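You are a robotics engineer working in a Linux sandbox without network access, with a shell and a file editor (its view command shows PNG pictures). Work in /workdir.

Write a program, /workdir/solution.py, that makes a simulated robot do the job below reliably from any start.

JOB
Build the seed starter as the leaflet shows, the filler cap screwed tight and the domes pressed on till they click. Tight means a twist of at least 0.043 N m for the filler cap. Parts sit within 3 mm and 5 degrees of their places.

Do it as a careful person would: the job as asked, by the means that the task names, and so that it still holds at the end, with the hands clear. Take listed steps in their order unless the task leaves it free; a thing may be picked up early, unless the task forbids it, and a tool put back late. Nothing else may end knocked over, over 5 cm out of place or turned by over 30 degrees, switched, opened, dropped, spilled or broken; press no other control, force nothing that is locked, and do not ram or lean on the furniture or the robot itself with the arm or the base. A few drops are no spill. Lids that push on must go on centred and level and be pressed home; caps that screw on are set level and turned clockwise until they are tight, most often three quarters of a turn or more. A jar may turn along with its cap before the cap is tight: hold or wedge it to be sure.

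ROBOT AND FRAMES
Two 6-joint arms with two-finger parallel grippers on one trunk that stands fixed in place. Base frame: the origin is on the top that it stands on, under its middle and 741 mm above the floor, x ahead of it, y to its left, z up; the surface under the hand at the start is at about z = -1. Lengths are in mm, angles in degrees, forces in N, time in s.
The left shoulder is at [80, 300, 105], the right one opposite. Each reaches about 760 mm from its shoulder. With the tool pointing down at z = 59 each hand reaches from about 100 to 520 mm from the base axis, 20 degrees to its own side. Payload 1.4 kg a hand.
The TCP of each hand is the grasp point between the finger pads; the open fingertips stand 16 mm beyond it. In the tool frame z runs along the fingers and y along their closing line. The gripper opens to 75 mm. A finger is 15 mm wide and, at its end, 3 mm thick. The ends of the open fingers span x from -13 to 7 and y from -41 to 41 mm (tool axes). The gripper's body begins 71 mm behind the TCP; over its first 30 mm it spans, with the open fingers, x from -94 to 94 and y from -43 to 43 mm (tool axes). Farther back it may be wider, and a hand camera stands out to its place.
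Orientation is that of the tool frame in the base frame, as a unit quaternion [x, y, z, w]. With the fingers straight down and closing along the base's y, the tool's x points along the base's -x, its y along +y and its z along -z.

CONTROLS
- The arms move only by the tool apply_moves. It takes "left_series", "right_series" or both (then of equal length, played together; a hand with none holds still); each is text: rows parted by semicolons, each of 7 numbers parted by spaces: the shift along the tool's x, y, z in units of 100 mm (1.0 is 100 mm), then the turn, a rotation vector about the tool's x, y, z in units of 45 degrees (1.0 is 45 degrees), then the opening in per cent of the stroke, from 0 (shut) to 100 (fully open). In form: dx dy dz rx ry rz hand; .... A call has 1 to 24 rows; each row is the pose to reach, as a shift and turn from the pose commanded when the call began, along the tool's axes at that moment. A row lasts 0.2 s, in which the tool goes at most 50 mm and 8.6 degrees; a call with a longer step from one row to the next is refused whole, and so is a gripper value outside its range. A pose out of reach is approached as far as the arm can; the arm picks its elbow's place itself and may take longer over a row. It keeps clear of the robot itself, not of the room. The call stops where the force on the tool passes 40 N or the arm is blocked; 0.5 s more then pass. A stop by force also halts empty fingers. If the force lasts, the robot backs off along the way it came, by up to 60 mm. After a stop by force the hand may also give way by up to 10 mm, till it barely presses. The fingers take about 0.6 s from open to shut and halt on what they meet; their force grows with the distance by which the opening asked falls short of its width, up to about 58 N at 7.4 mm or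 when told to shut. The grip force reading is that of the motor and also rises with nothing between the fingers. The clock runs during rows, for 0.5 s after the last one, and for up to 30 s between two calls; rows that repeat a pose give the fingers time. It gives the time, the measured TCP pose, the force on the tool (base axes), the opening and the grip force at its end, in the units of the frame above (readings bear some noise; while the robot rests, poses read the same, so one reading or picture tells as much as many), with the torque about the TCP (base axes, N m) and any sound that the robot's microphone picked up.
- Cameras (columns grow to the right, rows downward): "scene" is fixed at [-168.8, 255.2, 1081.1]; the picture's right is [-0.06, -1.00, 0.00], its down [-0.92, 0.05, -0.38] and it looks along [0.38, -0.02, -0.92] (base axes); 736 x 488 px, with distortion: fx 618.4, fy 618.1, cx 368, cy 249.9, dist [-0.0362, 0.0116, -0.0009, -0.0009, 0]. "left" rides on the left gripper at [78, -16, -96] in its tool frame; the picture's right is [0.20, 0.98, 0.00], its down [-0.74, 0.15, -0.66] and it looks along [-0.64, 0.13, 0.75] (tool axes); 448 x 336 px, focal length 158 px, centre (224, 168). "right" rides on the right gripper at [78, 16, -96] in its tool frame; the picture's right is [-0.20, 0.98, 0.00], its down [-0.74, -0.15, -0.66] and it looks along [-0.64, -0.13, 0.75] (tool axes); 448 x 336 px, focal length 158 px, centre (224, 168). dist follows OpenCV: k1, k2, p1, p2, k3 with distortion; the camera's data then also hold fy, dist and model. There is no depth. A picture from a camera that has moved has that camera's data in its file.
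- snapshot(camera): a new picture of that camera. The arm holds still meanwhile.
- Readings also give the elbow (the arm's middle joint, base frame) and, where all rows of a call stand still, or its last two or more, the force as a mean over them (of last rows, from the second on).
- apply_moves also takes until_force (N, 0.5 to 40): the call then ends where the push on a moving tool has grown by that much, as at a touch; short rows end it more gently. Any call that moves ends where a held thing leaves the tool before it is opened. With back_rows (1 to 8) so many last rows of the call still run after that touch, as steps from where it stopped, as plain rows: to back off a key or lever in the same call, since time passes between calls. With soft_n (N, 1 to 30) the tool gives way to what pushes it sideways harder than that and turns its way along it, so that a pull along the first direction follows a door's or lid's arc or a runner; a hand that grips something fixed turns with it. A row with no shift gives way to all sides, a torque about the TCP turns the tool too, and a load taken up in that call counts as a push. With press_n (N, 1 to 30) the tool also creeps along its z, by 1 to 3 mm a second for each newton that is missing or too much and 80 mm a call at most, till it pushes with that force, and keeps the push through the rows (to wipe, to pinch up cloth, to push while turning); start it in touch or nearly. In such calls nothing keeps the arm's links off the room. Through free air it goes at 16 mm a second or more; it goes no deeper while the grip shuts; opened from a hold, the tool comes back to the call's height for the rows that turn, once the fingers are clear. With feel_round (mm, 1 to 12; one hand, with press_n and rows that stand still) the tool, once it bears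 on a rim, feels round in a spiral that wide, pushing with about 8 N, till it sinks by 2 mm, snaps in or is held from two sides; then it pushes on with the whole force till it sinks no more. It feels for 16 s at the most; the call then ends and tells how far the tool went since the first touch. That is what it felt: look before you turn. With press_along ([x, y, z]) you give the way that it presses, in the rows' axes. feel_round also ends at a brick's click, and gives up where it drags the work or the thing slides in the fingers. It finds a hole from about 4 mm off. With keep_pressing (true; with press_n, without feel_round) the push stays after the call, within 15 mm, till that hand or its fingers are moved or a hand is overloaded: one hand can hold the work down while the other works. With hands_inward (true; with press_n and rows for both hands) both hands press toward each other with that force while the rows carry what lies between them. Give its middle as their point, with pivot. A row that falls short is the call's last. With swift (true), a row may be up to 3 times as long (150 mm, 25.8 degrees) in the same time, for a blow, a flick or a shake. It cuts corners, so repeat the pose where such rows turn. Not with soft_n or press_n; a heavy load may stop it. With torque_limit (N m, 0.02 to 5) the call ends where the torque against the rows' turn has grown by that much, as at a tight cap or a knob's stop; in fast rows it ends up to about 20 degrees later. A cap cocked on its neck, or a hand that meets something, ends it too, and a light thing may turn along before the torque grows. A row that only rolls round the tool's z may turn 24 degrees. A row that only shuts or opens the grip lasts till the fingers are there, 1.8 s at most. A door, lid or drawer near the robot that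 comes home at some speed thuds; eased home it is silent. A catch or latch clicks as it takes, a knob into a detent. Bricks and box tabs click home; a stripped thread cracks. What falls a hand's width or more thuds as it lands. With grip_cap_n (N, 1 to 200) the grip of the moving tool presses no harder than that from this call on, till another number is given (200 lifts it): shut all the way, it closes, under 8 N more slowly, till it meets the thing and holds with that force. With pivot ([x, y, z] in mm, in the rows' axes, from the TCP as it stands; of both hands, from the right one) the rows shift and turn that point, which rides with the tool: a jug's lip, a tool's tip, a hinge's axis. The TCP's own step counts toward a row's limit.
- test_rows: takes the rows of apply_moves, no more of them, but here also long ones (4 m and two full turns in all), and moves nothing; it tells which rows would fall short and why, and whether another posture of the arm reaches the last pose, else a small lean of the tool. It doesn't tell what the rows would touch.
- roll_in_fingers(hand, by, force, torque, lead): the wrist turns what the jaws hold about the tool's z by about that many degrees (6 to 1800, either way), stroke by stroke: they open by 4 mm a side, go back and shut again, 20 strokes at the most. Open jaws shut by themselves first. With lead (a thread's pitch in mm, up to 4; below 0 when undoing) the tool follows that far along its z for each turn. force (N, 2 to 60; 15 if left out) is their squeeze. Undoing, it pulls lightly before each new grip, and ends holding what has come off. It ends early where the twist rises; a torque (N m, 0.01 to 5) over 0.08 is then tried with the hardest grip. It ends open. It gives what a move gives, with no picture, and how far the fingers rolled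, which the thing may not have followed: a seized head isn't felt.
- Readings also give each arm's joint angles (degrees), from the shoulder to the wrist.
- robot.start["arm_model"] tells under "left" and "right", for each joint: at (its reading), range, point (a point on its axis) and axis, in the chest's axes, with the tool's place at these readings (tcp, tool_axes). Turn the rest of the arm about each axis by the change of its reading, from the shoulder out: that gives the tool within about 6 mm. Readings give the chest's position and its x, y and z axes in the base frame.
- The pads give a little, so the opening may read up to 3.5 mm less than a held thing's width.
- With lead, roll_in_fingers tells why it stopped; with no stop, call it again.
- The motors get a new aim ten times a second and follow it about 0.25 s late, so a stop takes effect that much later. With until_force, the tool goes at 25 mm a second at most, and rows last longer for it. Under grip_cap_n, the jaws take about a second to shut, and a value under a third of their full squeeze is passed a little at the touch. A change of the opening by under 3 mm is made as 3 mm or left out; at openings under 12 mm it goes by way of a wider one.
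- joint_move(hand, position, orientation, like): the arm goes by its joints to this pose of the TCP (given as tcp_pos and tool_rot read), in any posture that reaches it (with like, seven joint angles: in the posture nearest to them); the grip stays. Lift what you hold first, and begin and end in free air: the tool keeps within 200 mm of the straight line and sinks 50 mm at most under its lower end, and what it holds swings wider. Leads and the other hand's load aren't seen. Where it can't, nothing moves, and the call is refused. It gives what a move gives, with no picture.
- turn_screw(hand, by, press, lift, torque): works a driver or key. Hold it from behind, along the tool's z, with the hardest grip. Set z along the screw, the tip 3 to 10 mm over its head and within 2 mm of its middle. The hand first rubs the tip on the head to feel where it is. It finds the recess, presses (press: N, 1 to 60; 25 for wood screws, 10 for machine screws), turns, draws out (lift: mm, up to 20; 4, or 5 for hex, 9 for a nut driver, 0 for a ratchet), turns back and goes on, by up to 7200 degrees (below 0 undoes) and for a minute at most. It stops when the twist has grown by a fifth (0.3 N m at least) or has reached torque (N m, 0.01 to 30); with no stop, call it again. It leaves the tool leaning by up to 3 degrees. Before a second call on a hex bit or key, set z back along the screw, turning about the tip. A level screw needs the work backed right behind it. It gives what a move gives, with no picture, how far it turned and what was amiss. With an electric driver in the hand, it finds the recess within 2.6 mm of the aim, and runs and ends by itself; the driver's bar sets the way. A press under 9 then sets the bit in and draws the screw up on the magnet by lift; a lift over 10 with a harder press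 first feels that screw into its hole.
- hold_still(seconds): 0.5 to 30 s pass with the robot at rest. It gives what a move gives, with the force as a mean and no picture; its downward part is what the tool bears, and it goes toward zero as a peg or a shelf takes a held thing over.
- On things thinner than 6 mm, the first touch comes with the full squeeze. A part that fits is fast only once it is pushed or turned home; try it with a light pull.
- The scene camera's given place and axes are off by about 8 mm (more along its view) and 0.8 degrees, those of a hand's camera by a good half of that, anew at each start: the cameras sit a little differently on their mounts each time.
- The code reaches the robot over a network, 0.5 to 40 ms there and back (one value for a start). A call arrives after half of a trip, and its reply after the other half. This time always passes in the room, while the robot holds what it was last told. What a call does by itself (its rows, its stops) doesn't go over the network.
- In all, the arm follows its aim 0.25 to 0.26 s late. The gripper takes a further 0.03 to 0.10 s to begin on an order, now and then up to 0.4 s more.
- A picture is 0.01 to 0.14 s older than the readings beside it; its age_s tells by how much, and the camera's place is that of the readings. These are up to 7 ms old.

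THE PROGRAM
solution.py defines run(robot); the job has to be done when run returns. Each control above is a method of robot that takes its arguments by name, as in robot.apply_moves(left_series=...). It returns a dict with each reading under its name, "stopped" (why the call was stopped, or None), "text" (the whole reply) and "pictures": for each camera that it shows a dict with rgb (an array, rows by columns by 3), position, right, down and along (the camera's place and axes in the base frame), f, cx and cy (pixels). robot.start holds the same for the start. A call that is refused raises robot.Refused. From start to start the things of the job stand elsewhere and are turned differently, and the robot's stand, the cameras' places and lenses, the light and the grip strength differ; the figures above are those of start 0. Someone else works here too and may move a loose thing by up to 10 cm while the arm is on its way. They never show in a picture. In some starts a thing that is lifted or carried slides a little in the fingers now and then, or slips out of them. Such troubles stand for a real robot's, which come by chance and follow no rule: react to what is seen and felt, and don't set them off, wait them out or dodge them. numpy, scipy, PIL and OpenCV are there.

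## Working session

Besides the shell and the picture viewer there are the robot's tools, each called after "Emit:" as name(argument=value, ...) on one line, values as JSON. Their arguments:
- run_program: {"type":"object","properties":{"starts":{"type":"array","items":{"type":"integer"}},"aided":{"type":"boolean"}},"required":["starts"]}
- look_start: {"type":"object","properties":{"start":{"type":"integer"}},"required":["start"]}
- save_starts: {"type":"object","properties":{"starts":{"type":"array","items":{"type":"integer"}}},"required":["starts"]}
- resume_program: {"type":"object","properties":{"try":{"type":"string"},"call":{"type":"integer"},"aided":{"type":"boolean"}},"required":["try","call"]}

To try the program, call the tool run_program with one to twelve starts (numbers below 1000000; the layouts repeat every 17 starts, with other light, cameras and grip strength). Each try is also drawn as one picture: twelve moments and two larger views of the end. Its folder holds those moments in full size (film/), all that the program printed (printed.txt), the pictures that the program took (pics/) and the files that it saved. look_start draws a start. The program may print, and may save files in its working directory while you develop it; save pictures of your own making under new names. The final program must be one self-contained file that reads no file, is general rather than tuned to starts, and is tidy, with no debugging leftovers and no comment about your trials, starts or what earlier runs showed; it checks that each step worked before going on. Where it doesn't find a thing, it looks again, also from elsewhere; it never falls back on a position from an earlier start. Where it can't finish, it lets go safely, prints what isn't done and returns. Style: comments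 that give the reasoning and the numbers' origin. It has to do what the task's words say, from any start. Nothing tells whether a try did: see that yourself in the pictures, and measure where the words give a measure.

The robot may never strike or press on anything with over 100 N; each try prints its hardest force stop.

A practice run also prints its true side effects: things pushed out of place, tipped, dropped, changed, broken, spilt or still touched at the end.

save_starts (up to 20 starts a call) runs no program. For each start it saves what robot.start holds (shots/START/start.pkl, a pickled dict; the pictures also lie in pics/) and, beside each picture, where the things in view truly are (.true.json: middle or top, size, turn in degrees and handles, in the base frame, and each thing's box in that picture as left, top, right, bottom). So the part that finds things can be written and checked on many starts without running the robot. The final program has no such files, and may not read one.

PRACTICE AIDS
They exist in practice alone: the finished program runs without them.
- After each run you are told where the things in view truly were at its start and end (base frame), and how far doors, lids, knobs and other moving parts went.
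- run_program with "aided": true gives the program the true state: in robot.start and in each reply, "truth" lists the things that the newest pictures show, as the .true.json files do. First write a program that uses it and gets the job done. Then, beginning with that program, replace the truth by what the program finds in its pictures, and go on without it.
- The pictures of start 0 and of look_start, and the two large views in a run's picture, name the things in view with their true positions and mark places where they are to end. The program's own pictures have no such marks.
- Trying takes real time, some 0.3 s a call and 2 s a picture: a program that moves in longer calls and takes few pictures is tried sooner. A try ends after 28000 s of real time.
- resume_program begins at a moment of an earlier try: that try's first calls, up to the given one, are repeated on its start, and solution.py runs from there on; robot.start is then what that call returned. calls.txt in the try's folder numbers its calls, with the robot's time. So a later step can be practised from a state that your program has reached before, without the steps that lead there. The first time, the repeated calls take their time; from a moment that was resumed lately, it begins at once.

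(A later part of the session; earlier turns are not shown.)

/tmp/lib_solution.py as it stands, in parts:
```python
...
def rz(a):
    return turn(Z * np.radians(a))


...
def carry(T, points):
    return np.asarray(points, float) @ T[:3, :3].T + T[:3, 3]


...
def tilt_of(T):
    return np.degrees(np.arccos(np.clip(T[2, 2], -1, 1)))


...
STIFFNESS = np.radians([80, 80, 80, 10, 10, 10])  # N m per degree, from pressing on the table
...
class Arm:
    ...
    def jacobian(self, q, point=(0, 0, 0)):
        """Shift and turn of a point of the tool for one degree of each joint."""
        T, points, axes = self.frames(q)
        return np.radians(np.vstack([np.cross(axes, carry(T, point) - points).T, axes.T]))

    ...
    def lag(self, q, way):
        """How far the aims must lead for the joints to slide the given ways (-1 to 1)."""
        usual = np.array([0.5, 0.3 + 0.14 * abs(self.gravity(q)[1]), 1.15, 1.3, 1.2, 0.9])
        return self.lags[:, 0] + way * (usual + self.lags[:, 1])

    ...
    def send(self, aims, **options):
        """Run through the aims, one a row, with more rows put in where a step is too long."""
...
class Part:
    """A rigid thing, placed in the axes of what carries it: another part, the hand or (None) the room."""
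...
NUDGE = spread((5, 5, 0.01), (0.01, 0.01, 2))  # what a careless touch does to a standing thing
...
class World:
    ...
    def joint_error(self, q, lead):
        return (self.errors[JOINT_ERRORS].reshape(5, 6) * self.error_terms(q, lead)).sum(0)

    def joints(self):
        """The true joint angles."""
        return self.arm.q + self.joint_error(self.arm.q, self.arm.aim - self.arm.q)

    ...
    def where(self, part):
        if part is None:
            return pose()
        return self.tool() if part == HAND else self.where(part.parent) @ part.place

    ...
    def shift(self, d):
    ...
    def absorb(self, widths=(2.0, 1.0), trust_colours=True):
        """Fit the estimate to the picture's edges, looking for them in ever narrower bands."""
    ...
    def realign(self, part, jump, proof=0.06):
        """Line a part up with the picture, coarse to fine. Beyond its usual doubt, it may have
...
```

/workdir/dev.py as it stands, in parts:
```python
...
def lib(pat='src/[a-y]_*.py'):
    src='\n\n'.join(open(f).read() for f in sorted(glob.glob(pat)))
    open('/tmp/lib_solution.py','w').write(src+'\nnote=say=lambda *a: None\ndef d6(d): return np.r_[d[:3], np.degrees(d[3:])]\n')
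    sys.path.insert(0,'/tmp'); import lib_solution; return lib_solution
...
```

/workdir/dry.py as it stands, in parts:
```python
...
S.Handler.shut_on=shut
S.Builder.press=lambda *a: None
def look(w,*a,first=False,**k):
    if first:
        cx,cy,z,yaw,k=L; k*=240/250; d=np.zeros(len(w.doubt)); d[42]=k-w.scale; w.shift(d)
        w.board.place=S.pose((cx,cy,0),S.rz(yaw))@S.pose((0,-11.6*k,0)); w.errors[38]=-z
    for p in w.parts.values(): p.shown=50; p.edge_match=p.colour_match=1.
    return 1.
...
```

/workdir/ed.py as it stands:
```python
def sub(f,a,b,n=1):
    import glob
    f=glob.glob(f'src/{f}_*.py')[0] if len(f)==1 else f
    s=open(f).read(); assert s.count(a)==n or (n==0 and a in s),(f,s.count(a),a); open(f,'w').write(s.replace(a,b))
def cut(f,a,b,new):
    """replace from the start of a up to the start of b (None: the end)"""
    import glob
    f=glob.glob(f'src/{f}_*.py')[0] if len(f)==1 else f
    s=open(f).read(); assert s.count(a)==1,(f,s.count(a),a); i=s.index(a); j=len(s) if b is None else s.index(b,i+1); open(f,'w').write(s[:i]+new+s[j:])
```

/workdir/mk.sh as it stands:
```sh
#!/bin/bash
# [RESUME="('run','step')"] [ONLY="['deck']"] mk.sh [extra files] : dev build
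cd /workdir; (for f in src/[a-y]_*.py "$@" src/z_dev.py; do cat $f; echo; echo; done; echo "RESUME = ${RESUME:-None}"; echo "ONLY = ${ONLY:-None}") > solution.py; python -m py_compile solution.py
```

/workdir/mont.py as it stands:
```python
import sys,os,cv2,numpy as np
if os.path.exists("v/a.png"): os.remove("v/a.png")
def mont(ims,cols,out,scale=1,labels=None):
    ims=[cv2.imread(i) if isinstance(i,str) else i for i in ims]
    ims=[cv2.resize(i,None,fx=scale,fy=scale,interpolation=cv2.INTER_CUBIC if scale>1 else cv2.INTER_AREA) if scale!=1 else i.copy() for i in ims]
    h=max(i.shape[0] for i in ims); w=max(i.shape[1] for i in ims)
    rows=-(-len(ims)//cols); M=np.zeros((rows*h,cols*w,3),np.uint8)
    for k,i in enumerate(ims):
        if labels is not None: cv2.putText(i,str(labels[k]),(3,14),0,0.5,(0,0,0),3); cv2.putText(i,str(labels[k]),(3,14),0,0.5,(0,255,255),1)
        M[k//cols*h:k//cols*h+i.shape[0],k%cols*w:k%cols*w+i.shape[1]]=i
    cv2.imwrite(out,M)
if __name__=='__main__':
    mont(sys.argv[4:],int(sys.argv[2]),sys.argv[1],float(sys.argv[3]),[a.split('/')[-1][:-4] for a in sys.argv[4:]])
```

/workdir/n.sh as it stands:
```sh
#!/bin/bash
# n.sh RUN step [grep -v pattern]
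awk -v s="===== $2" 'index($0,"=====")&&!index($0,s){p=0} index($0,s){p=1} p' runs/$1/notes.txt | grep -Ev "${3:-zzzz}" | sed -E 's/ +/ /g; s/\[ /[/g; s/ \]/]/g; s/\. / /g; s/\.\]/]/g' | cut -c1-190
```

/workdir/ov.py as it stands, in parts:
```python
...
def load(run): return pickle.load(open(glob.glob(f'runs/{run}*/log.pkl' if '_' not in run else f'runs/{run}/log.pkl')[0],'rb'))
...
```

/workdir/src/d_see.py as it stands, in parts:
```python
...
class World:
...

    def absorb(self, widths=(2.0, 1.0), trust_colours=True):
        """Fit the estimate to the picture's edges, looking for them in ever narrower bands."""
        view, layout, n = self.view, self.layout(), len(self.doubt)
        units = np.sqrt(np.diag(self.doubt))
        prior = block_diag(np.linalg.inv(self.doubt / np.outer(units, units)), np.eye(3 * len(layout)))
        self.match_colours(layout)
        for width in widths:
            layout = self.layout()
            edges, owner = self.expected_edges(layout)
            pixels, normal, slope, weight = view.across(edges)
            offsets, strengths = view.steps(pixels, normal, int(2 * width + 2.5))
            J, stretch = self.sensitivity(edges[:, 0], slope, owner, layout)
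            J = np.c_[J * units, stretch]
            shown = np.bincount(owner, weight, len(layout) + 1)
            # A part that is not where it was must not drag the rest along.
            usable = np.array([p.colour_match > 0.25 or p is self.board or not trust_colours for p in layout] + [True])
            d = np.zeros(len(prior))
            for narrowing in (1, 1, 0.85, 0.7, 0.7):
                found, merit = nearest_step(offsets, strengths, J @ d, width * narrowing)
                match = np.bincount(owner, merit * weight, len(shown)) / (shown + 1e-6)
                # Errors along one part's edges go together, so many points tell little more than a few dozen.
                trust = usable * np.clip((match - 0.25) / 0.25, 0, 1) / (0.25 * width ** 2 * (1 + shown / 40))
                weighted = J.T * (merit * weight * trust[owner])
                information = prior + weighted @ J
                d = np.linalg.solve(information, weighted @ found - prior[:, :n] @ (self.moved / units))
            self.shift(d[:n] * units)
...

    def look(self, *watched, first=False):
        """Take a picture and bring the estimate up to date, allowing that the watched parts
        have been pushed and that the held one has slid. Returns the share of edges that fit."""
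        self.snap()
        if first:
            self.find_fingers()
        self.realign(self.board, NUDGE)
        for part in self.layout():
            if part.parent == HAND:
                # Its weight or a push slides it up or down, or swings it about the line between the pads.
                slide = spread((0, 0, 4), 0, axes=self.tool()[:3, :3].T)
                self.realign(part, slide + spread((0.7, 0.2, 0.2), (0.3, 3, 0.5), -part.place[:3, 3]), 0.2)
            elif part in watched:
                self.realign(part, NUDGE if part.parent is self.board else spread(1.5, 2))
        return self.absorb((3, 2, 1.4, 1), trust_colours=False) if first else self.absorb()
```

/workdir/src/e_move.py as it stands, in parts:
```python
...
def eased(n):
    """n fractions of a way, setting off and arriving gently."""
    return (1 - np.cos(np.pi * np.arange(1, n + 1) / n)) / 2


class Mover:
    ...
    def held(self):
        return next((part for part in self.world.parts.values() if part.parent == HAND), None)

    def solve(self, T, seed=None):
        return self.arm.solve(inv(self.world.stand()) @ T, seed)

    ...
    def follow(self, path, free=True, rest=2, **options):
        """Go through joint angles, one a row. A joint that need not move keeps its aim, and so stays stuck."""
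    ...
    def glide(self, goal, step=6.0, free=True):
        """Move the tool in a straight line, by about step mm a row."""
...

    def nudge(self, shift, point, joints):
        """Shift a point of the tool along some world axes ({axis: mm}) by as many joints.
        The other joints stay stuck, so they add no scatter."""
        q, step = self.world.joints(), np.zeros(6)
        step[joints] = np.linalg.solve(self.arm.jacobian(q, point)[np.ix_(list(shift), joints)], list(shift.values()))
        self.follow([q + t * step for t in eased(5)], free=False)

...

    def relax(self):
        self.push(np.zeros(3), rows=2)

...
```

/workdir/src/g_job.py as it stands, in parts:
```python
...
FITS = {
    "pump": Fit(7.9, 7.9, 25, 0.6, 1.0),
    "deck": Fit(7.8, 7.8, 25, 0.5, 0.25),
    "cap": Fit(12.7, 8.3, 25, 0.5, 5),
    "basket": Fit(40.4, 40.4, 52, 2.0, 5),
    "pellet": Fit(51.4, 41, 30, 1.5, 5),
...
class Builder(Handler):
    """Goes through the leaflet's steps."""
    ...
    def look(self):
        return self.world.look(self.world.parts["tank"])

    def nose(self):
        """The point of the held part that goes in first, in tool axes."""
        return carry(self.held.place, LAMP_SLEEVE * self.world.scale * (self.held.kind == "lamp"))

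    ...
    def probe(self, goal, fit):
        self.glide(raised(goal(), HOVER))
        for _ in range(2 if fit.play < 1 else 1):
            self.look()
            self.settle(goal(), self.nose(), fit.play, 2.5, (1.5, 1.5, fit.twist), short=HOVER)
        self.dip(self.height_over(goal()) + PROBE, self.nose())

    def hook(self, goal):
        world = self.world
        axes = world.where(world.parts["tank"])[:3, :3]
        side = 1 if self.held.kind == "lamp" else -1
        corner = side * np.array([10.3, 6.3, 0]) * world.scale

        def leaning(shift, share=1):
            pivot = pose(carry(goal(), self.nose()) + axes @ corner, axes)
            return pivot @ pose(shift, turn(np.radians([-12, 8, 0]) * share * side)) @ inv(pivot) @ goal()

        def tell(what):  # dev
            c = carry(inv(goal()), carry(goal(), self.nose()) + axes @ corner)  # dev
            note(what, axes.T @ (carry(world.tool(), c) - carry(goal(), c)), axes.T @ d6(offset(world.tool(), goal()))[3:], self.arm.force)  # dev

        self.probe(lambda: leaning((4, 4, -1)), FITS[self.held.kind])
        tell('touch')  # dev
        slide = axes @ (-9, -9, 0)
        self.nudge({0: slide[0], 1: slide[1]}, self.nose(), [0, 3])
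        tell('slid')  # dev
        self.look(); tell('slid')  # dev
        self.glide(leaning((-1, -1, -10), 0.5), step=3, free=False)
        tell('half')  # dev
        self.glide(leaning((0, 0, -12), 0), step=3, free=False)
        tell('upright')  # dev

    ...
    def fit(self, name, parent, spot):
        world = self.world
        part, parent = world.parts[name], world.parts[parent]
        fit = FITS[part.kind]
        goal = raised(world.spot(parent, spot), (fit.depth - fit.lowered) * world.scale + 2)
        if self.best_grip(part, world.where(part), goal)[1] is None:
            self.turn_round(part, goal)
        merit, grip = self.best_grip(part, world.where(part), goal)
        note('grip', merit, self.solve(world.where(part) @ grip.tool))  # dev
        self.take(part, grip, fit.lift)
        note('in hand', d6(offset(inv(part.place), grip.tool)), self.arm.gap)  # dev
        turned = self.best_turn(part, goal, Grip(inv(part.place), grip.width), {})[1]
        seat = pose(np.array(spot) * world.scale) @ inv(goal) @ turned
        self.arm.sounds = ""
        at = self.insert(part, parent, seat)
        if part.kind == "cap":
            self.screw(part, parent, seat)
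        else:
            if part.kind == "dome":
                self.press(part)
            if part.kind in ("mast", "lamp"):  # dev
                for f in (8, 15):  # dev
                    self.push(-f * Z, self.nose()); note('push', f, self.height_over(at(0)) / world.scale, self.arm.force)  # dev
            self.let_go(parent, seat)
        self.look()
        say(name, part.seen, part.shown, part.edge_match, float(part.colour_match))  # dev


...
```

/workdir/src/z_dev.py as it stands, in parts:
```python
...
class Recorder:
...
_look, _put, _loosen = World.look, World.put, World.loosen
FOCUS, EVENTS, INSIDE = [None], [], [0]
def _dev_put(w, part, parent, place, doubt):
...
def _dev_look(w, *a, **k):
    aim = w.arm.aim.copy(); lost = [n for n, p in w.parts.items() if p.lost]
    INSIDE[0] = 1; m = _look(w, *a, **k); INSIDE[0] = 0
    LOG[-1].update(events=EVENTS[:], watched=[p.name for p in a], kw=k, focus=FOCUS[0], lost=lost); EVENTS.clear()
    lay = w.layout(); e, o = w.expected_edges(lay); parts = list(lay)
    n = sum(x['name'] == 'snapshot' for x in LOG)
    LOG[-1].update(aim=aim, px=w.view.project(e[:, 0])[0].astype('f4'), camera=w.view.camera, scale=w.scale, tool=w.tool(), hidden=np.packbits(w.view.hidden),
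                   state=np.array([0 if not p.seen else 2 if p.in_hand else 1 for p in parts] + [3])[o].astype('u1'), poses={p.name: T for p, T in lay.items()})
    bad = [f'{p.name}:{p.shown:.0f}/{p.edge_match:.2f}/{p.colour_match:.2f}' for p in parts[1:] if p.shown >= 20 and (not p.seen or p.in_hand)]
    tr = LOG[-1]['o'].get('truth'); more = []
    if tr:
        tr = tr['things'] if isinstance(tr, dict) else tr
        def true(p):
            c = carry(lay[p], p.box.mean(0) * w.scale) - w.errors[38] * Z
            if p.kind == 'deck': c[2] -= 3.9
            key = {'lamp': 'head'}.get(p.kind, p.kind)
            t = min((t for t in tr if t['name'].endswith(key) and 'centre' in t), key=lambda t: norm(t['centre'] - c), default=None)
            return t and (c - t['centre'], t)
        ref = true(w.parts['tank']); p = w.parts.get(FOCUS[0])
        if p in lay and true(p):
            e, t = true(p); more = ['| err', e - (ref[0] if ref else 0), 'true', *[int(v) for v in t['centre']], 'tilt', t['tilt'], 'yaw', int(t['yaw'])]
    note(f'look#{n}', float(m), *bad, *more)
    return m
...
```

Emit:
run_program(starts=[4,5,20,23], aided=true)

```text
start 4: the program ran to its end; ended at 172 s after 95 calls; force stops 0; side effects: none; picture: runs/020_start4/film.png
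truly, at the start (base frame, mm): mini pump middle [256.0, 523.0, 35.0], turned -96.0 degrees; pod deck middle [247.0, 333.0, 19.0], turned -96.0 degrees; yellow pod basket middle [215.0, 152.0, 33.0], turned -96.0 degrees; peat pellet middle [309.0, 142.0, 32.0], turned -96.0 degrees; purple pod basket middle [208.0, 87.0, 33.0], turned -96.0 degrees; peat pellet middle [302.0, 76.0, 32.0], turned -96.0 degrees; orange pod basket middle [201.0, 21.0, 33.0], turned -96.0 degrees; peat pellet middle [295.0, 11.0, 32.0], turned -96.0 degrees; lamp mast middle [453.0, 501.0, 103.0], turned -96.0 degrees; lamp head middle [365.0, 604.0, 17.0], turned 174.0 degrees; filler cap middle [345.0, 513.0, 11.0], turned -96.0 degrees; pod dome middle [403.0, 131.0, 19.0], turned -96.0 degrees; pod dome middle [396.0, 66.0, 19.0], turned -96.0 degrees; pod dome middle [389.0, 1.0, 19.0], turned -96.0 degrees; planter tank middle [400.0, 317.0, 41.0], turned -96.0 degrees; potting board middle [334.0, 324.0, 20.0], turned -96.0 degrees
truly, at the end (base frame, mm): mini pump middle [256.0, 523.0, 35.0], turned -96.0 degrees; pod deck middle [247.0, 333.0, 19.0], turned -96.0 degrees; yellow pod basket middle [215.0, 152.0, 33.0], turned -96.0 degrees; peat pellet middle [309.0, 142.0, 32.0], turned -96.0 degrees; purple pod basket middle [208.0, 87.0, 33.0], turned -96.0 degrees; peat pellet middle [302.0, 76.0, 32.0], turned -96.0 degrees; orange pod basket middle [201.0, 21.0, 33.0], turned -96.0 degrees; peat pellet middle [295.0, 11.0, 32.0], turned -96.0 degrees; lamp mast middle [453.0, 311.0, 133.0], turned -96.0 degrees; lamp head middle [413.0, 315.0, 221.0], turned -96.0 degrees; filler cap middle [345.0, 513.0, 11.0], turned -96.0 degrees; pod dome middle [403.0, 131.0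, 19.0], turned -96.0 degrees; pod dome middle [396.0, 66.0, 19.0], turned -96.0 degrees; pod dome middle [389.0, 1.0, 19.0], turned -96.0 degrees; guest tray leaflet middle [541.0, -252.0, 127.0], turned -96.0 degrees; linen napkin middle [298.0, -196.0, 11.0], its own corners [[321.0, -185.0, -5.0], [327.0, -283.0, -3.0], [348.0, -280.0, 15.0], [325.0, -66.0, -5.0]], 28% lying open
[45] mast True 61.74 0.80 0.50
[95] lamp True 289.11 0.58 0.70
95 calls 27 pics 238 s cpu 13

start 5: the program ran to its end; ended at 227 s after 124 calls; force stops 0; side effects: none; picture: runs/020_start5/film.png
truly, at the start (base frame, mm): pod deck middle [173.0, 371.0, 23.0], turned -85.0 degrees; yellow pod basket middle [177.0, 194.0, 36.0], turned -85.0 degrees; peat pellet middle [267.0, 202.0, 35.0], turned -85.0 degrees; purple pod basket middle [182.0, 131.0, 36.0], turned -85.0 degrees; peat pellet middle [273.0, 139.0, 35.0], turned -85.0 degrees; orange pod basket middle [188.0, 69.0, 36.0], turned -85.0 degrees; peat pellet middle [278.0, 76.0, 35.0], turned -85.0 degrees; lamp mast middle [337.0, 567.0, 103.0], turned -85.0 degrees; lamp head middle [234.0, 648.0, 21.0], turned -175.0 degrees; filler cap middle [232.0, 558.0, 15.0], turned -85.0 degrees; pod dome middle [358.0, 209.0, 22.0], turned -85.0 degrees; pod dome middle [363.0, 147.0, 22.0], turned -85.0 degrees; pod dome middle [368.0, 84.0, 22.0], turned -85.0 degrees; planter tank middle [321.0, 384.0, 43.0], turned -85.0 degrees; seed starter leaflet middle [521.0, 427.0, 132.0], turned -85.0 degrees; potting board middle [257.0, 378.0, 23.0], turned -85.0 degrees
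truly, at the end (base frame, mm): mini pump middle [147.0, 551.0, 38.0], turned -85.0 degrees; pod deck middle [173.0, 371.0, 23.0], turned -85.0 degrees; yellow pod basket middle [177.0, 194.0, 36.0], turned -85.0 degrees; peat pellet middle [267.0, 202.0, 35.0], turned -85.0 degrees; purple pod basket middle [182.0, 131.0, 36.0], turned -85.0 degrees; peat pellet middle [273.0, 139.0, 35.0], turned -85.0 degrees; orange pod basket middle [188.0, 69.0, 36.0], turned -85.0 degrees; peat pellet middle [278.0, 76.0, 35.0], turned -85.0 degrees; lamp mast middle [372.0, 388.0, 132.0], turned -85.0 degrees; lamp head middle [332.0, 385.0, 228.0], turned -85.0 degrees; filler cap middle [232.0, 558.0, 15.0], turned -85.0 degrees; pod dome middle [358.0, 210.0, 22.0], turned -85.0 degrees; pod dome middle [363.0, 147.0, 22.0], turned -85.0 degrees; pod dome middle [368.0, 84.0, 22.0], turned -85.0 degrees; linen napkin middle [322.0, -139.0, 16.0], its own corners [[342.0, -123.0, 0.0], [367.0, -219.0, 2.0], [388.0, -212.0, 20.0], [324.0, -6.0, 0.0]], 28% lying open; guest tray leaflet middle [571.0, -147.0, 132.0], turned -85.0 degrees
[76] mast True 63.26 0.79 0.50
[124] lamp False 338.67 0.36 0.68
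124 calls 36 pics 340 s cpu 17

start 20: the program ran to its end; ended at 176 s after 96 calls; force stops 0; side effects: none; picture: runs/020_start20/film.png
truly, at the start (base frame, mm): mini pump middle [167.0, 602.0, 30.0], turned -83.0 degrees; pod deck middle [200.0, 425.0, 15.0], turned -83.0 degrees; yellow pod basket middle [210.0, 249.0, 28.0], turned -83.0 degrees; peat pellet middle [300.0, 260.0, 27.0], turned -83.0 degrees; purple pod basket middle [218.0, 187.0, 28.0], turned -83.0 degrees; peat pellet middle [307.0, 198.0, 27.0], turned -83.0 degrees; orange pod basket middle [225.0, 125.0, 28.0], turned -83.0 degrees; peat pellet middle [315.0, 136.0, 27.0], turned -83.0 degrees; lamp head middle [251.0, 702.0, 13.0], turned -173.0 degrees; filler cap middle [252.0, 613.0, 7.0], turned -83.0 degrees; pod dome middle [389.0, 271.0, 14.0], turned -83.0 degrees; pod dome middle [397.0, 209.0, 14.0], turned -83.0 degrees; pod dome middle [404.0, 147.0, 14.0], turned -83.0 degrees; planter tank middle [346.0, 443.0, 35.0], turned -83.0 degrees; potting board middle [283.0, 435.0, 15.0], turned -83.0 degrees; seed starter leaflet middle [557.0, 442.0, 124.0], turned -83.0 degrees
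truly, at the end (base frame, mm): pod deck middle [200.0, 425.0, 15.0], turned -83.0 degrees; yellow pod basket middle [210.0, 249.0, 28.0], turned -83.0 degrees; peat pellet middle [300.0, 260.0, 27.0], turned -83.0 degrees; purple pod basket middle [218.0, 187.0, 28.0], turned -83.0 degrees; peat pellet middle [307.0, 198.0, 27.0], turned -83.0 degrees; orange pod basket middle [225.0, 125.0, 28.0], turned -83.0 degrees; peat pellet middle [315.0, 136.0, 27.0], turned -83.0 degrees; lamp mast middle [397.0, 449.0, 123.0], turned -83.0 degrees; lamp head middle [359.0, 444.0, 207.0], turned -83.0 degrees; filler cap middle [252.0, 613.0, 7.0], turned -83.0 degrees; pod dome middle [389.0, 271.0, 14.0], turned -83.0 degrees; pod dome middle [397.0, 209.0, 14.0], turned -83.0 degrees; pod dome middle [404.0, 147.0, 14.0], turned -83.0 degrees; planter tank middle [346.0, 443.0, 35.0], turned -83.0 degrees; linen napkin middle [367.0, -80.0, 8.0], its own corners [[387.0, -63.0, -8.0], [415.0, -158.0, -6.0], [435.0, -150.0, 12.0], [364.0, 54.0, -8.0]], 28% lying open; seed starter leaflet middle [557.0, 442.0, 124.0], turned -83.0 degrees
[48] mast True 62.07 0.83 0.50
[96] lamp True 322.27 0.63 0.71
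96 calls 27 pics 230 s cpu 13

start 23: the program ran to its end; ended at 237 s after 131 calls; force stops 0; side effects: none; picture: runs/020_start23/film.png
truly, at the start (base frame, mm): pod deck middle [215.0, 346.0, 17.0], turned -91.0 degrees; yellow pod basket middle [201.0, 173.0, 30.0], turned -91.0 degrees; peat pellet middle [290.0, 172.0, 29.0], turned -91.0 degrees; purple pod basket middle [200.0, 111.0, 30.0], turned -91.0 degrees; peat pellet middle [289.0, 110.0, 29.0], turned -91.0 degrees; orange pod basket middle [199.0, 50.0, 30.0], turned -91.0 degrees; peat pellet middle [288.0, 48.0, 29.0], turned -91.0 degrees; lamp mast middle [394.0, 521.0, 96.0], turned -91.0 degrees; lamp head middle [302.0, 610.0, 15.0], turned 179.0 degrees; filler cap middle [291.0, 523.0, 9.0], turned -91.0 degrees; pod dome middle [379.0, 170.0, 17.0], turned -91.0 degrees; pod dome middle [378.0, 108.0, 17.0], turned -91.0 degrees; pod dome middle [377.0, 47.0, 17.0], turned -91.0 degrees; planter tank middle [360.0, 344.0, 37.0], turned -91.0 degrees; potting board middle [298.0, 345.0, 18.0], turned -91.0 degrees; guest tray leaflet middle [558.0, -209.0, 126.0], turned -91.0 degrees
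truly, at the end (base frame, mm): mini pump middle [207.0, 524.0, 32.0], turned -91.0 degrees; pod deck middle [215.0, 346.0, 17.0], turned -91.0 degrees; yellow pod basket middle [201.0, 173.0, 30.0], turned -91.0 degrees; peat pellet middle [290.0, 172.0, 29.0], turned -91.0 degrees; purple pod basket middle [200.0, 111.0, 30.0], turned -91.0 degrees; peat pellet middle [289.0, 110.0, 29.0], turned -91.0 degrees; orange pod basket middle [200.0, 50.0, 30.0], turned -91.0 degrees; peat pellet middle [288.0, 48.0, 29.0], turned -91.0 degrees; lamp mast middle [410.0, 343.0, 124.0], turned -91.0 degrees; lamp head middle [373.0, 343.0, 206.0], turned -91.0 degrees; filler cap middle [291.0, 523.0, 9.0], turned -91.0 degrees; pod dome middle [379.0, 170.0, 17.0], turned -91.0 degrees; pod dome middle [378.0, 109.0, 17.0], turned -91.0 degrees; pod dome middle [377.0, 47.0, 17.0], turned -91.0 degrees; guest tray leaflet middle [558.0, -209.0, 126.0], turned -91.0 degrees; linen napkin middle [311.0, -177.0, 10.0], its own corners [[332.0, -163.0, -6.0], [348.0, -261.0, -3.0], [368.0, -255.0, 15.0], [325.0, -44.0, -6.0]], 28% lying open
[46] mast True 59.28 0.75 0.50
[131] lamp True 339.61 0.63 0.71
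131 calls 36 pics 351 s cpu 17
```

```bash
cd /workdir && for r in 4 5 20 23; do echo == $r; grep -E 'touch|slid|half|upright|probe|lowered|push|=====' runs/020_start$r/notes.txt | sed -E 's/ +/ /g; s/\[ /[/g; s/ \]/]/g; s/\. / /g; s/\.\]/]/g' | awk '{ if ($2=="slid" && last!="slid") {last=$2; next}; last=$2; print}' ; done
```

```text
== 4
[15] ===== mast call 15
[32] touch [3.4 3.1 -2.1] [10.6 -8.2 0.3] [-0.9 -1.3 2.4]
[34] slid [0.3 0 -3.6] [10.3 -9.5 1.4] [-0.4 -2 0.5]
[35] half [0.3 0.2 -7.8] [6.5 -4.5 0.2] [-4.8 -0.2 -2.7]
[36] upright [-0.2 -0.6 -13.4] [-0.1 -0 0.3] [-6.1 0.8 -4.8]
[37] probe -13.13 [-6.1 0.8 -4.8]
[39] lowered -43.02 [-2.3 1.3 2.4]
[40] push 8 -42.70 [-1.4 -0.4 8.5]
[41] push 15 -43.23 [-3.6 0.4 16]
[45] ===== lamp call 45
[82] touch [2.4 6.7 -4] [-11.9 8.2 0.7] [0.3 0.2 2]
[84] slid [-1.6 6.4 -3.9] [-11.9 8.2 1.6] [-0.8 -2.4 3.3]
[85] half [-1.6 2.2 -1.5] [-3.9 4.2 0.1] [5.7 -1.5 5.4]
[86] upright [-0.4 -1.5 -11.4] [0 0.1 0.3] [5.9 -0.5 3.6]
[87] probe -11.40 [5.9 -0.5 3.6]
[89] lowered -23.65 [-0.6 -0.6 2]
[90] push 8 -22.65 [0.9 -0.1 9.8]
[91] push 15 -23.42 [-2.5 0.4 15.9]
== 5
[15] ===== mast call 15
[36] touch [4.3 5.3 -1.9] [11.1 -8.7 -0.2] [-2.4 -0.8 3.1]
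[38] slid [4.5 5.4 -1.8] [11.4 -10.9 1.6] [-0.1 -2.6 1.2]
[39] half [4.4 5.2 -1.3] [7.7 -5 -0.1] [-4 -1.3 -1]
[40] upright [4.6 5.2 -0.7] [1.9 -0.6 0] [-4.6 -0.2 1]
[41] probe -0.06 [-4.6 -0.2 1]
[45] touch [2.8 4.1 -1.5] [10.9 -8.8 0.4] [-1.6 -0.9 3.2]
[47] slid [2.9 4.1 -1.7] [11.2 -10.8 1.5] [-0.6 -2.2 2]
[48] half [3.4 4 -0.9] [7.6 -4.5 0] [-2.7 -0.7 0.1]
[49] upright [3 4 -0.3] [1.9 -0.3 0.1] [-2.7 -0.5 4.8]
[50] probe 0.22 [-2.7 -0.5 4.8]
[54] touch [3.9 4.6 -1.3] [11 -8.6 0.3] [-4 -3.5 3.1]
[56] slid [4.2 4.6 -1] [11.4 -10.5 1.2] [-2.1 -2.1 1.5]
[57] half [4.4 5 -0.6] [7.9 -4.9 0] [-5.1 -0.7 -0.3]
[58] upright [4.2 5 -0.2] [2.1 -0.5 0.2] [-5.1 -0.9 1.9]
[59] probe 0.26 [-5.1 -0.9 1.9]
[63] touch [4.9 3.9 -2.1] [10.7 -8.8 0.2] [-2.2 -1.3 4.1]
[65] slid [2.4 2.5 -3] [10.8 -10.5 1.6] [0.1 -2.3 1]
[66] half [1 2.7 -7] [7 -4.6 0.1] [-3.9 -1.4 -2.6]
[67] upright [0.8 1.8 -11.7] [0.4 -0.3 0] [-3.7 -0.5 -4.4]
[68] probe -11.28 [-3.7 -0.5 -4.4]
[70] lowered -42.24 [-2 0.8 4.5]
[71] push 8 -42.32 [-0.4 0.3 10]
[72] push 15 -42.85 [0.2 0.2 17.7]
[76] ===== lamp call 76
[111] touch [3.7 5.5 -6.5] [-12.8 9 0] [0 0.9 1.6]
[113] slid [-4.8 8.8 -7.9] [-13.5 9 3.8] [0.8 -0.8 1.3]
[114] half [-2.6 9.2 -8.7] [-4.9 4.1 0.6] [4.4 0.5 2.6]
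[115] upright [-3.5 10.2 -8.6] [1.3 1.1 0.3] [4.5 0.9 3.4]
[116] probe -8.99 [4.5 0.9 3.4]
[118] lowered -12.03 [-4.7 -1.9 8.4]
[119] push 8 -11.75 [-0.4 -0.7 11.9]
[120] push 15 -16.19 [-0.1 0.5 17.2]
== 20
[15] ===== mast call 15
[35] touch [2.6 3.8 -1.8] [11.3 -8.3 -0.5] [-1 -0.9 2.3]
[37] slid [-0.2 1 -4] [11.3 -9.5 0.6] [0.9 -3.1 0.7]
[38] half [0.6 1.2 -5.9] [6.7 -4.1 -0.1] [-3.9 -2.3 -2.7]
[39] upright [0.2 0.6 -11.7] [0.2 -0.3 0.2] [-5.3 -1.3 -3.7]
[40] probe -11.36 [-5.3 -1.3 -3.7]
[42] lowered -42.51 [-1 -0.1 3.7]
[43] push 8 -42.81 [-1.6 -0.4 9.6]
[44] push 15 -43.38 [-0.2 0.3 17.2]
[48] ===== lamp call 48
[83] touch [3.9 6.3 -3.7] [-13.8 7.6 0] [-5.9 -1 -3.4]
[85] slid [-3.2 4.5 -3.4] [-14.1 7.2 1.3] [-4.2 -2.9 -1.6]
[86] half [-0.1 -1.4 -8.6] [-6.2 4 0.1] [3.9 2.1 3.5]
[87] upright [0.4 -1 -10.3] [-0 0.1 -0.1] [4.9 1.5 3.7]
[88] probe -10.07 [4.9 1.5 3.7]
[90] lowered -23.63 [-1.1 -1.6 1.4]
[91] push 8 -23.72 [-1.2 -1.4 7.9]
[92] push 15 -24.38 [-0.5 0.5 17.3]
== 23
[15] ===== mast call 15
[33] touch [3.8 4.3 -3.4] [11 -8.4 -0.2] [-0.1 -1.4 2.2]
[35] slid [-0.2 3.3 -4.2] [11 -9.6 0.9] [1 -2.8 -1.3]
[36] half [0 3.2 -8.1] [6.8 -4.3 0] [-3.8 -0.4 -4.1]
[37] upright [0.4 2.1 -13.3] [0.4 -0.1 0.3] [-5.2 0.8 -5]
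[38] probe -12.85 [-5.2 0.8 -5]
[40] lowered -43.98 [1 0.8 4.8]
[41] push 8 -43.96 [0.9 -0.4 11.1]
[42] push 15 -45.16 [0.9 1.6 19.3]
[46] ===== lamp call 46
[83] touch [3.8 5.9 -3.4] [-11.9 8.4 0.2] [-1.3 0.7 2.3]
[85] slid [-0.4 6.4 -3.3] [-11.9 8.1 1.4] [-2 -3 4]
[86] half [0.7 5.6 -0.8] [-3.6 4.1 -0.2] [4.3 -0.6 5.4]
[87] upright [0.7 7.6 1.1] [3.1 -0 -0.4] [2.8 -0.3 5.7]
[88] probe 0.75 [2.8 -0.3 5.7]
[94] touch [4.3 5.5 -4] [-14.2 7.7 0.1] [-5.2 0.4 -2.4]
[96] slid [-2.3 2.4 -3.8] [-14.9 7.4 1.3] [-4.2 -2.2 -1.4]
[97] half [-1.8 5.7 -0.9] [-3.5 4.2 -0.3] [4.8 -0.8 5.4]
[98] upright [-0.1 7.5 1] [3.1 0.3 -0.4] [3 -1.4 5.3]
[99] probe 0.72 [3 -1.4 5.3]
[106] touch [3.4 8.5 -3.5] [-12.1 8.9 0.8] [-0.7 0.3 2.4]
[108] slid [-1.7 8.6 -3.6] [-12.1 8.9 1.6] [-2.7 -2 3.9]
[109] half [-0.6 6.1 -0.8] [-3.3 4.1 -0.2] [4 -0.1 5.7]
[110] upright [-0.1 9 1.2] [3.2 0.3 -0.1] [3.5 -0.7 4.6]
[111] probe 0.94 [3.5 -0.7 4.6]
[118] touch [3.3 5.7 -4.3] [-11.7 8.5 -0.3] [-0.9 1 0.8]
[120] slid [-4.2 2.1 -7] [-12.9 8.4 0.9] [-2.4 -2.1 0.4]
[121] half [-1.3 1.4 -9.6] [-5.4 4.4 -0.2] [4.3 -0.3 3.1]
[122] upright [-0.7 0.6 -13.2] [0 0.2 -0] [4.6 0.6 2.1]
[123] probe -13.24 [4.6 0.6 2.1]
[125] lowered -23.97 [-0.6 0.8 5.1]
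[126] push 8 -23.94 [2.2 1 12.9]
[127] push 15 -27.84 [0.5 -0.2 18.2]
```

```bash
cd /workdir && ./n.sh 020_start5 lamp | tail -28; ls runs/020_start5/film; python ov.py 020_start5 31-36 -z 1 -k 3
```

```text
[99] realign lamp 0.90 1.01 [0.8 0.4 -0.1 0 -0.1 0]
[99] look#30 0.72 | err [-1.4 2.7 -0.3] true 298 620 21 tilt 0 yaw -75
[100] settle True 1 [2.7 0.4 1.4 0.1 -0.1 -0] -> [-0.9 1 -1 0.4 0.6 0.2]
[101] settle True 0 [0.4 1 -0.2 0 -0.1 -0.4] -> [0.4 1 -0.2 0 -0.1 -0.4]
[104] realign lamp 0.69 0.92 [-1.4 -0.4 0.1 -0.6 0.1 -0.4]
[104] look#31 0.67 lamp:202/0.71/0.67 | err [3.2 3.2 0.3] true 298 619 48 tilt 0 yaw -74
[104] in hand [0.1 -0.1 0.7 0.2 0.2 0.1] 27.00
[106] realign lamp 0.71 0.82 [-0.9 -0 0.4 0.2 0.1 0.3]
[106] realign tank 0.00 0.21 [6.6 20.7 0.8 -0.1 -0.4 -0.1]
[106] look#32 0.60 lamp:200/0.66/0.66 | err [-10.1 1.7 4.5] true 334 382 263 tilt 0 yaw -84
[108] realign lamp 0.69 0.93 [-2.9 -0.8 0.5 -0.2 4.7 0.8]
[108] look#33 0.61 lamp:188/0.61/0.60 | err [-11 2.9 3.4] true 343 378 257 tilt 14 yaw -85
[110] settle True 2 [-2.8 -1.3 -4.5 0.4 -3.8 -1.8] -> [3.6 1.6 -6.2 -0.9 1.1 0.2]
[111] touch [3.7 5.5 -6.5] [-12.8 9 0] [0 0.9 1.6]
[112] slid [-3.8 1.3 -7.9] [-13.8 8.7 1.3] [0.8 -0.8 1.3]
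[113] realign lamp 0.75 0.89 [-1.5 -0.1 1.1 -0.1 0.6 -0]
[113] look#34 0.67 lamp:185/0.68/0.64 | err [13.9 1.5 -0] true 336 384 244 tilt 13 yaw -85
[113] slid [-4.8 8.8 -7.9] [-13.5 9 3.8] [0.8 -0.8 1.3]
[114] half [-2.6 9.2 -8.7] [-4.9 4.1 0.6] [4.4 0.5 2.6]
[115] upright [-3.5 10.2 -8.6] [1.3 1.1 0.3] [4.5 0.9 3.4]
[116] realign lamp 0.72 0.81 [-2.4 0 0.4 0 1.9 0.3]
[116] look#35 0.62 lamp:185/0.62/0.65 | err [14.2 1.2 0.1] true 332 388 231 tilt 6 yaw -87
[116] probe -8.99 [4.5 0.9 3.4]
[118] lowered -12.03 [-4.7 -1.9 8.4]
[119] push 8 -11.75 [-0.4 -0.7 11.9]
[120] push 15 -16.19 [-0.1 0.5 17.2]
[124] look#36 0.34 lamp:339/0.36/0.68 | err [6.2 0.6 -10] true 332 385 228 tilt 7 yaw -85
[124] lamp False 338.67 0.36 0.68
00_0s.png
01_27s.png
02_39s.png
03_57s.png
04_76s.png
05_89s.png
06_106s.png
07_119s.png
08_146s.png
09_179s.png
10_201s.png
11_227s.png
```

View /workdir/v/a.png

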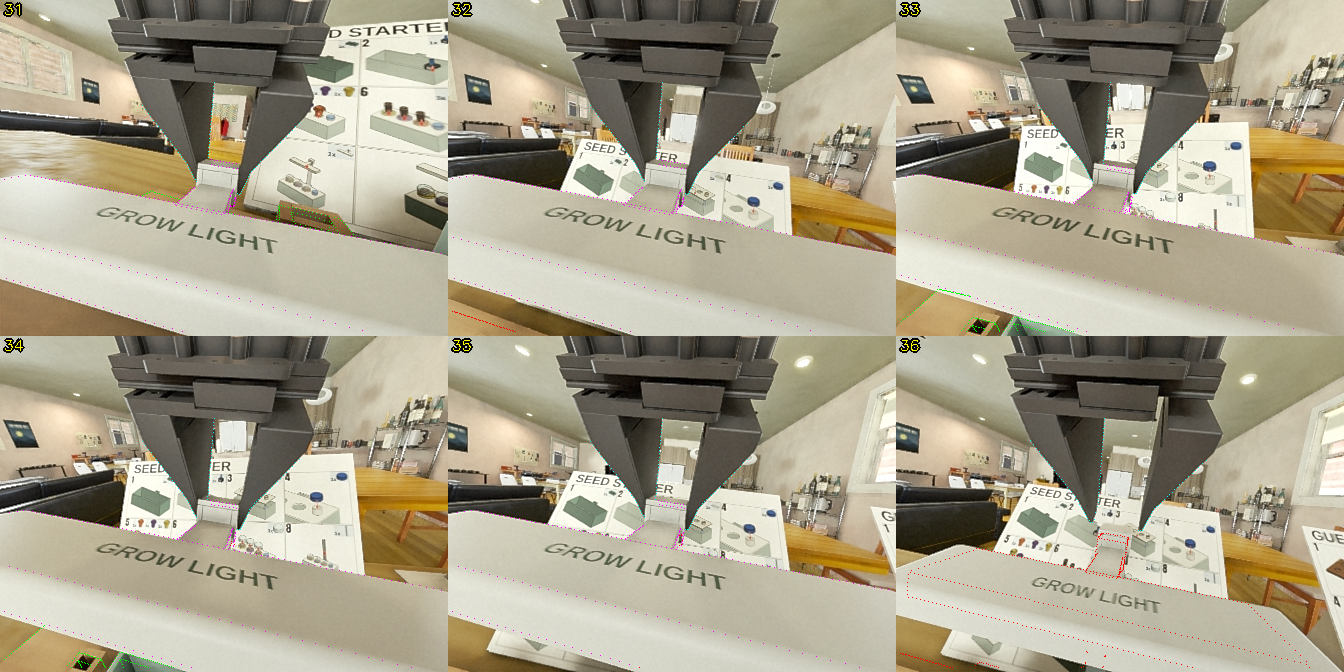

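```bash
cd /workdir && cat > t7.py <<'EOF'
from dev import *
from ov import load
S=lib('src/[a-f]_*.py')
for run in sys.argv[2:]:
    start,L=load(run); V=[x for x in L if x['name']=='snapshot']; tank=None; print(run)
    for n,x in enumerate(V):
        tr=x['o']['truth']; tr=tr['things'] if isinstance(tr,dict) else tr
        t={t['name']:t for t in tr}; tank=t.get('planter tank',tank)
        if x['focus']==sys.argv[1] and 'lamp head' in t:
            P=x['poses']; w=S.Part('lamp','lamp',None,None,None,0); k=S.Part('t','tank',None,None,None,0)
            e=S.carry(P['lamp'],w.box.mean(0)*x['scale'])-S.carry(P['tank'],k.box.mean(0)*x['scale'])
            tt=np.array(t['lamp head']['centre'])-tank['centre']
            if tt[2]>100: print(n+1,P['tank'][:3,:3].T@e-S.rz(-tank['yaw'])@tt, round(S.tilt_of(P['lamp']),1),t['lamp head']['tilt'], S.rz(-tank['yaw'])@tt)
EOF
python t7.py lamp 020_start4 020_start5 020_start20 020_start23
```

```text
020_start4
23 [-8.24 -2.22  1.25] 0.6 0 [  8.17  17.95 226.  ]
24 [-3.41  1.33  0.13] 14.2 14 [ 15.18  27.74 220.  ]
25 [-2.61  1.28  0.79] 14.5 14 [  5.34  25.7  211.  ]
26 [-2.35  2.39  0.38] 0.2 1 [  2.62  13.35 194.  ]
27 [-0.67  2.07  1.47] 0.2 3 [  0.63  13.14 180.  ]
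020_start5
32 [-0.44  3.82  0.29] 0.4 0 [  3.13  12.78 220.  ]
33 [-1.62  7.27 -0.64] 17.8 14 [  7.89  21.39 214.  ]
34 [-1.23 13.92  0.  ] 16.3 13 [  1.31  14.94 201.  ]
35 [-0.78 14.    0.11] 1.6 6 [ -3.03  11.31 188.  ]
36 [  0.     6.1  -10.03] 0.1 7 [ -0.04  11.05 185.  ]
020_start20
23 [-1.35  2.55  0.71] 0.3 1 [  1.71  13.9  218.  ]
24 [-0.82  2.32  0.01] 14.5 14 [  7.64  21.23 211.  ]
25 [-0.68  2.08 -0.24] 15.7 15 [  0.82  23.07 204.  ]
26 [-0.87  2.39  1.11] 0.2 1 [  1.58  12.9  185.  ]
27 [-0.26  2.48  1.08] 0.3 3 [  0.59  13.02 172.  ]
020_start23
23 [-1.1   1.89  0.92] 0.7 0 [  1.81  11.03 211.  ]
24 [-0.15  2.34  0.78] 14.3 14 [  7.61  22.14 209.  ]
25 [-0.24  2.59  0.25] 14.2 14 [  3.6   23.07 200.  ]
26 [0.22 1.71 0.85] 3.2 4 [  0.63  21.01 192.  ]
27 [-0.7   1.75  0.67] 13.9 14 [  5.62  22.1  208.  ]
28 [-0.49  2.85  0.53] 16.4 16 [  1.65  20.03 201.  ]
29 [0.25 2.57 0.78] 3.3 4 [ -0.35  20.   192.  ]
30 [0.32 2.71 0.1 ] 14.2 14 [  6.61  22.12 210.  ]
31 [-0.02  2.5   0.13] 14.8 14 [  2.53  27.05 200.  ]
32 [0.07 2.77 0.94] 3.4 4 [  0.6   23.01 192.  ]
33 [-0.14  1.96  0.79] 13.8 13 [  6.65  20.12 210.  ]
34 [0.64 2.32 0.18] 15.1 14 [ -1.31  17.98 197.  ]
35 [-0.37  2.76  0.8 ] 0.3 1 [ -0.21  12.   180.  ]
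36 [-0.12  1.26  1.96] 0.4 3 [  0.77  13.02 169.  ]
```

```bash
cd /workdir && cat > /tmp/e.py <<'EOF'
from ed import *
cut('e','    def nudge(self','    def relax(','''    def steps_for(self, shift, point, joints):
        """Steps of some joints that shift a point of the tool along as many world axes ({axis: mm}).
        The other joints stay stuck, so they add no scatter."""
        step = np.zeros(6)
        J = self.arm.jacobian(self.world.joints(), point)
        step[joints] = np.linalg.solve(J[np.ix_(list(shift), joints)], list(shift.values()))
        return step

    def dip(self, mm, point):
        """Lower a point of the tool by the shoulder alone."""
        q, step = self.world.joints(), self.steps_for({2: -mm}, point, [1])
        self.follow([q + t * step for t in eased(5)], free=False)

    def push(self, force, point=(0, 0, 0), slide=(0, 0, 0), rows=4):
        """Lean on what the tool touches with a force (N, world axes) through a point of the tool, sliding
        by so many mm. Each joint's spring is wound up by its share, so the hand is not driven elsewhere."""
        q, step = self.world.joints(), self.steps_for(dict(enumerate(slide)), point, [0, 1, 3])
        wound = np.degrees(self.arm.jacobian(q, point)[:3].T) @ force / 1000 / STIFFNESS
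        lead = wound + self.arm.lag(q, np.where(step != 0, np.sign(step), np.clip(wound / 0.5, -1, 1)))
        aim = q + step - self.world.joint_error(q, lead) + lead
        self.arm.send([self.arm.aim + t * (aim - self.arm.aim) for t in [*eased(rows), 1]])

''')
cut('g',"        slide = axes @ (-9, -9, 0)","        self.glide(leaning((-1",'''        self.push(axes @ (-1, -1, -1.5), self.nose(), axes @ (-7, -7, 0), rows=8)
        tell('slid')  # dev
''')
sub('g','self.probe(lambda: leaning((4, 4, -1)), FITS','self.probe(lambda: leaning((4, 3.5, -2)), FITS')
sub('g','for f in (8, 15):  # dev','for f in (8,):  # dev')
sub('g','''        return self.world.look(self.world.parts["tank"])
''','''        """Look at the work. The lamp head, held by its sleeve, hides all but scraps of it, which would mislead."""
        blind = bool(self.held) and self.held.kind == "lamp" and self.arm.gap < 33
        return self.world.look(self.world.parts["tank"], hand_only=blind)
''')
sub('d','def look(self, *watched, first=False):','def look(self, *watched, first=False, hand_only=False):')
sub('d','''        self.realign(self.board, NUDGE)
        for part''','''        if not hand_only:
            self.realign(self.board, NUDGE)
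        for part''')
sub('d','elif part in watched:','elif part in watched and not hand_only:')
sub('d','if first else self.absorb()','if first else self.absorb(hand_only=hand_only)')
sub('d','trust_colours=True):','trust_colours=True, hand_only=False):')
sub('d','''            d = np.zeros(len(prior))
''','''            usable[:-1] &= [p.in_hand or not hand_only for p in layout]
            d = np.zeros(len(prior))
''')
sub('d','-part.place[:3, 3]), 0.2)','-part.place[:3, 3]), 0.3)')
EOF
PYTHONPATH=. python /tmp/e.py; ./mk.sh; python dry.py 4
```

```text
Traceback (most recent call last): | File "/workdir/solution.py", line 1693, in run | File "/workdir/solution.py", line 1596, in run | File "/workdir/solution.py", line 1580, in fit | File "/workdir/solution.py", line 1536, in screw | solution.Trouble: the cap does not get tight | 
143 calls 0 pics 4 s cpu 4
4 1128 ['40.93', '39.57', '40.23'] []
```

```bash
cd /workdir && cat > /tmp/e.py <<'EOF'
from ed import *
sub('dry.py',"S.Builder.press=lambda *a: None","S.Builder.press=lambda *a: None\nS.TIGHT=-1")
sub('z',"ref = true(w.parts['tank']); p =","KNOWN.update({t['name']: t for t in tr if t['name'].endswith('tank')}); tr = tr + list(KNOWN.values())\n        ref = true(w.parts['tank']); p =")
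sub('z',"FOCUS, EVENTS, INSIDE = [None], [], [0]","FOCUS, EVENTS, INSIDE, KNOWN = [None], [], [0], {}")
EOF
PYTHONPATH=. python /tmp/e.py; ./mk.sh; python dry.py 4
```

```text
Traceback (most recent call last): | File "/workdir/solution.py", line 1694, in run | File "/workdir/solution.py", line 1596, in run | File "/workdir/solution.py", line 1580, in fit | File "/workdir/solution.py", line 1536, in screw | solution.Trouble: the cap does not get tight | 
104 calls 0 pics 3 s cpu 4
4 726 ['40.93', '39.57', '40.23'] []
```

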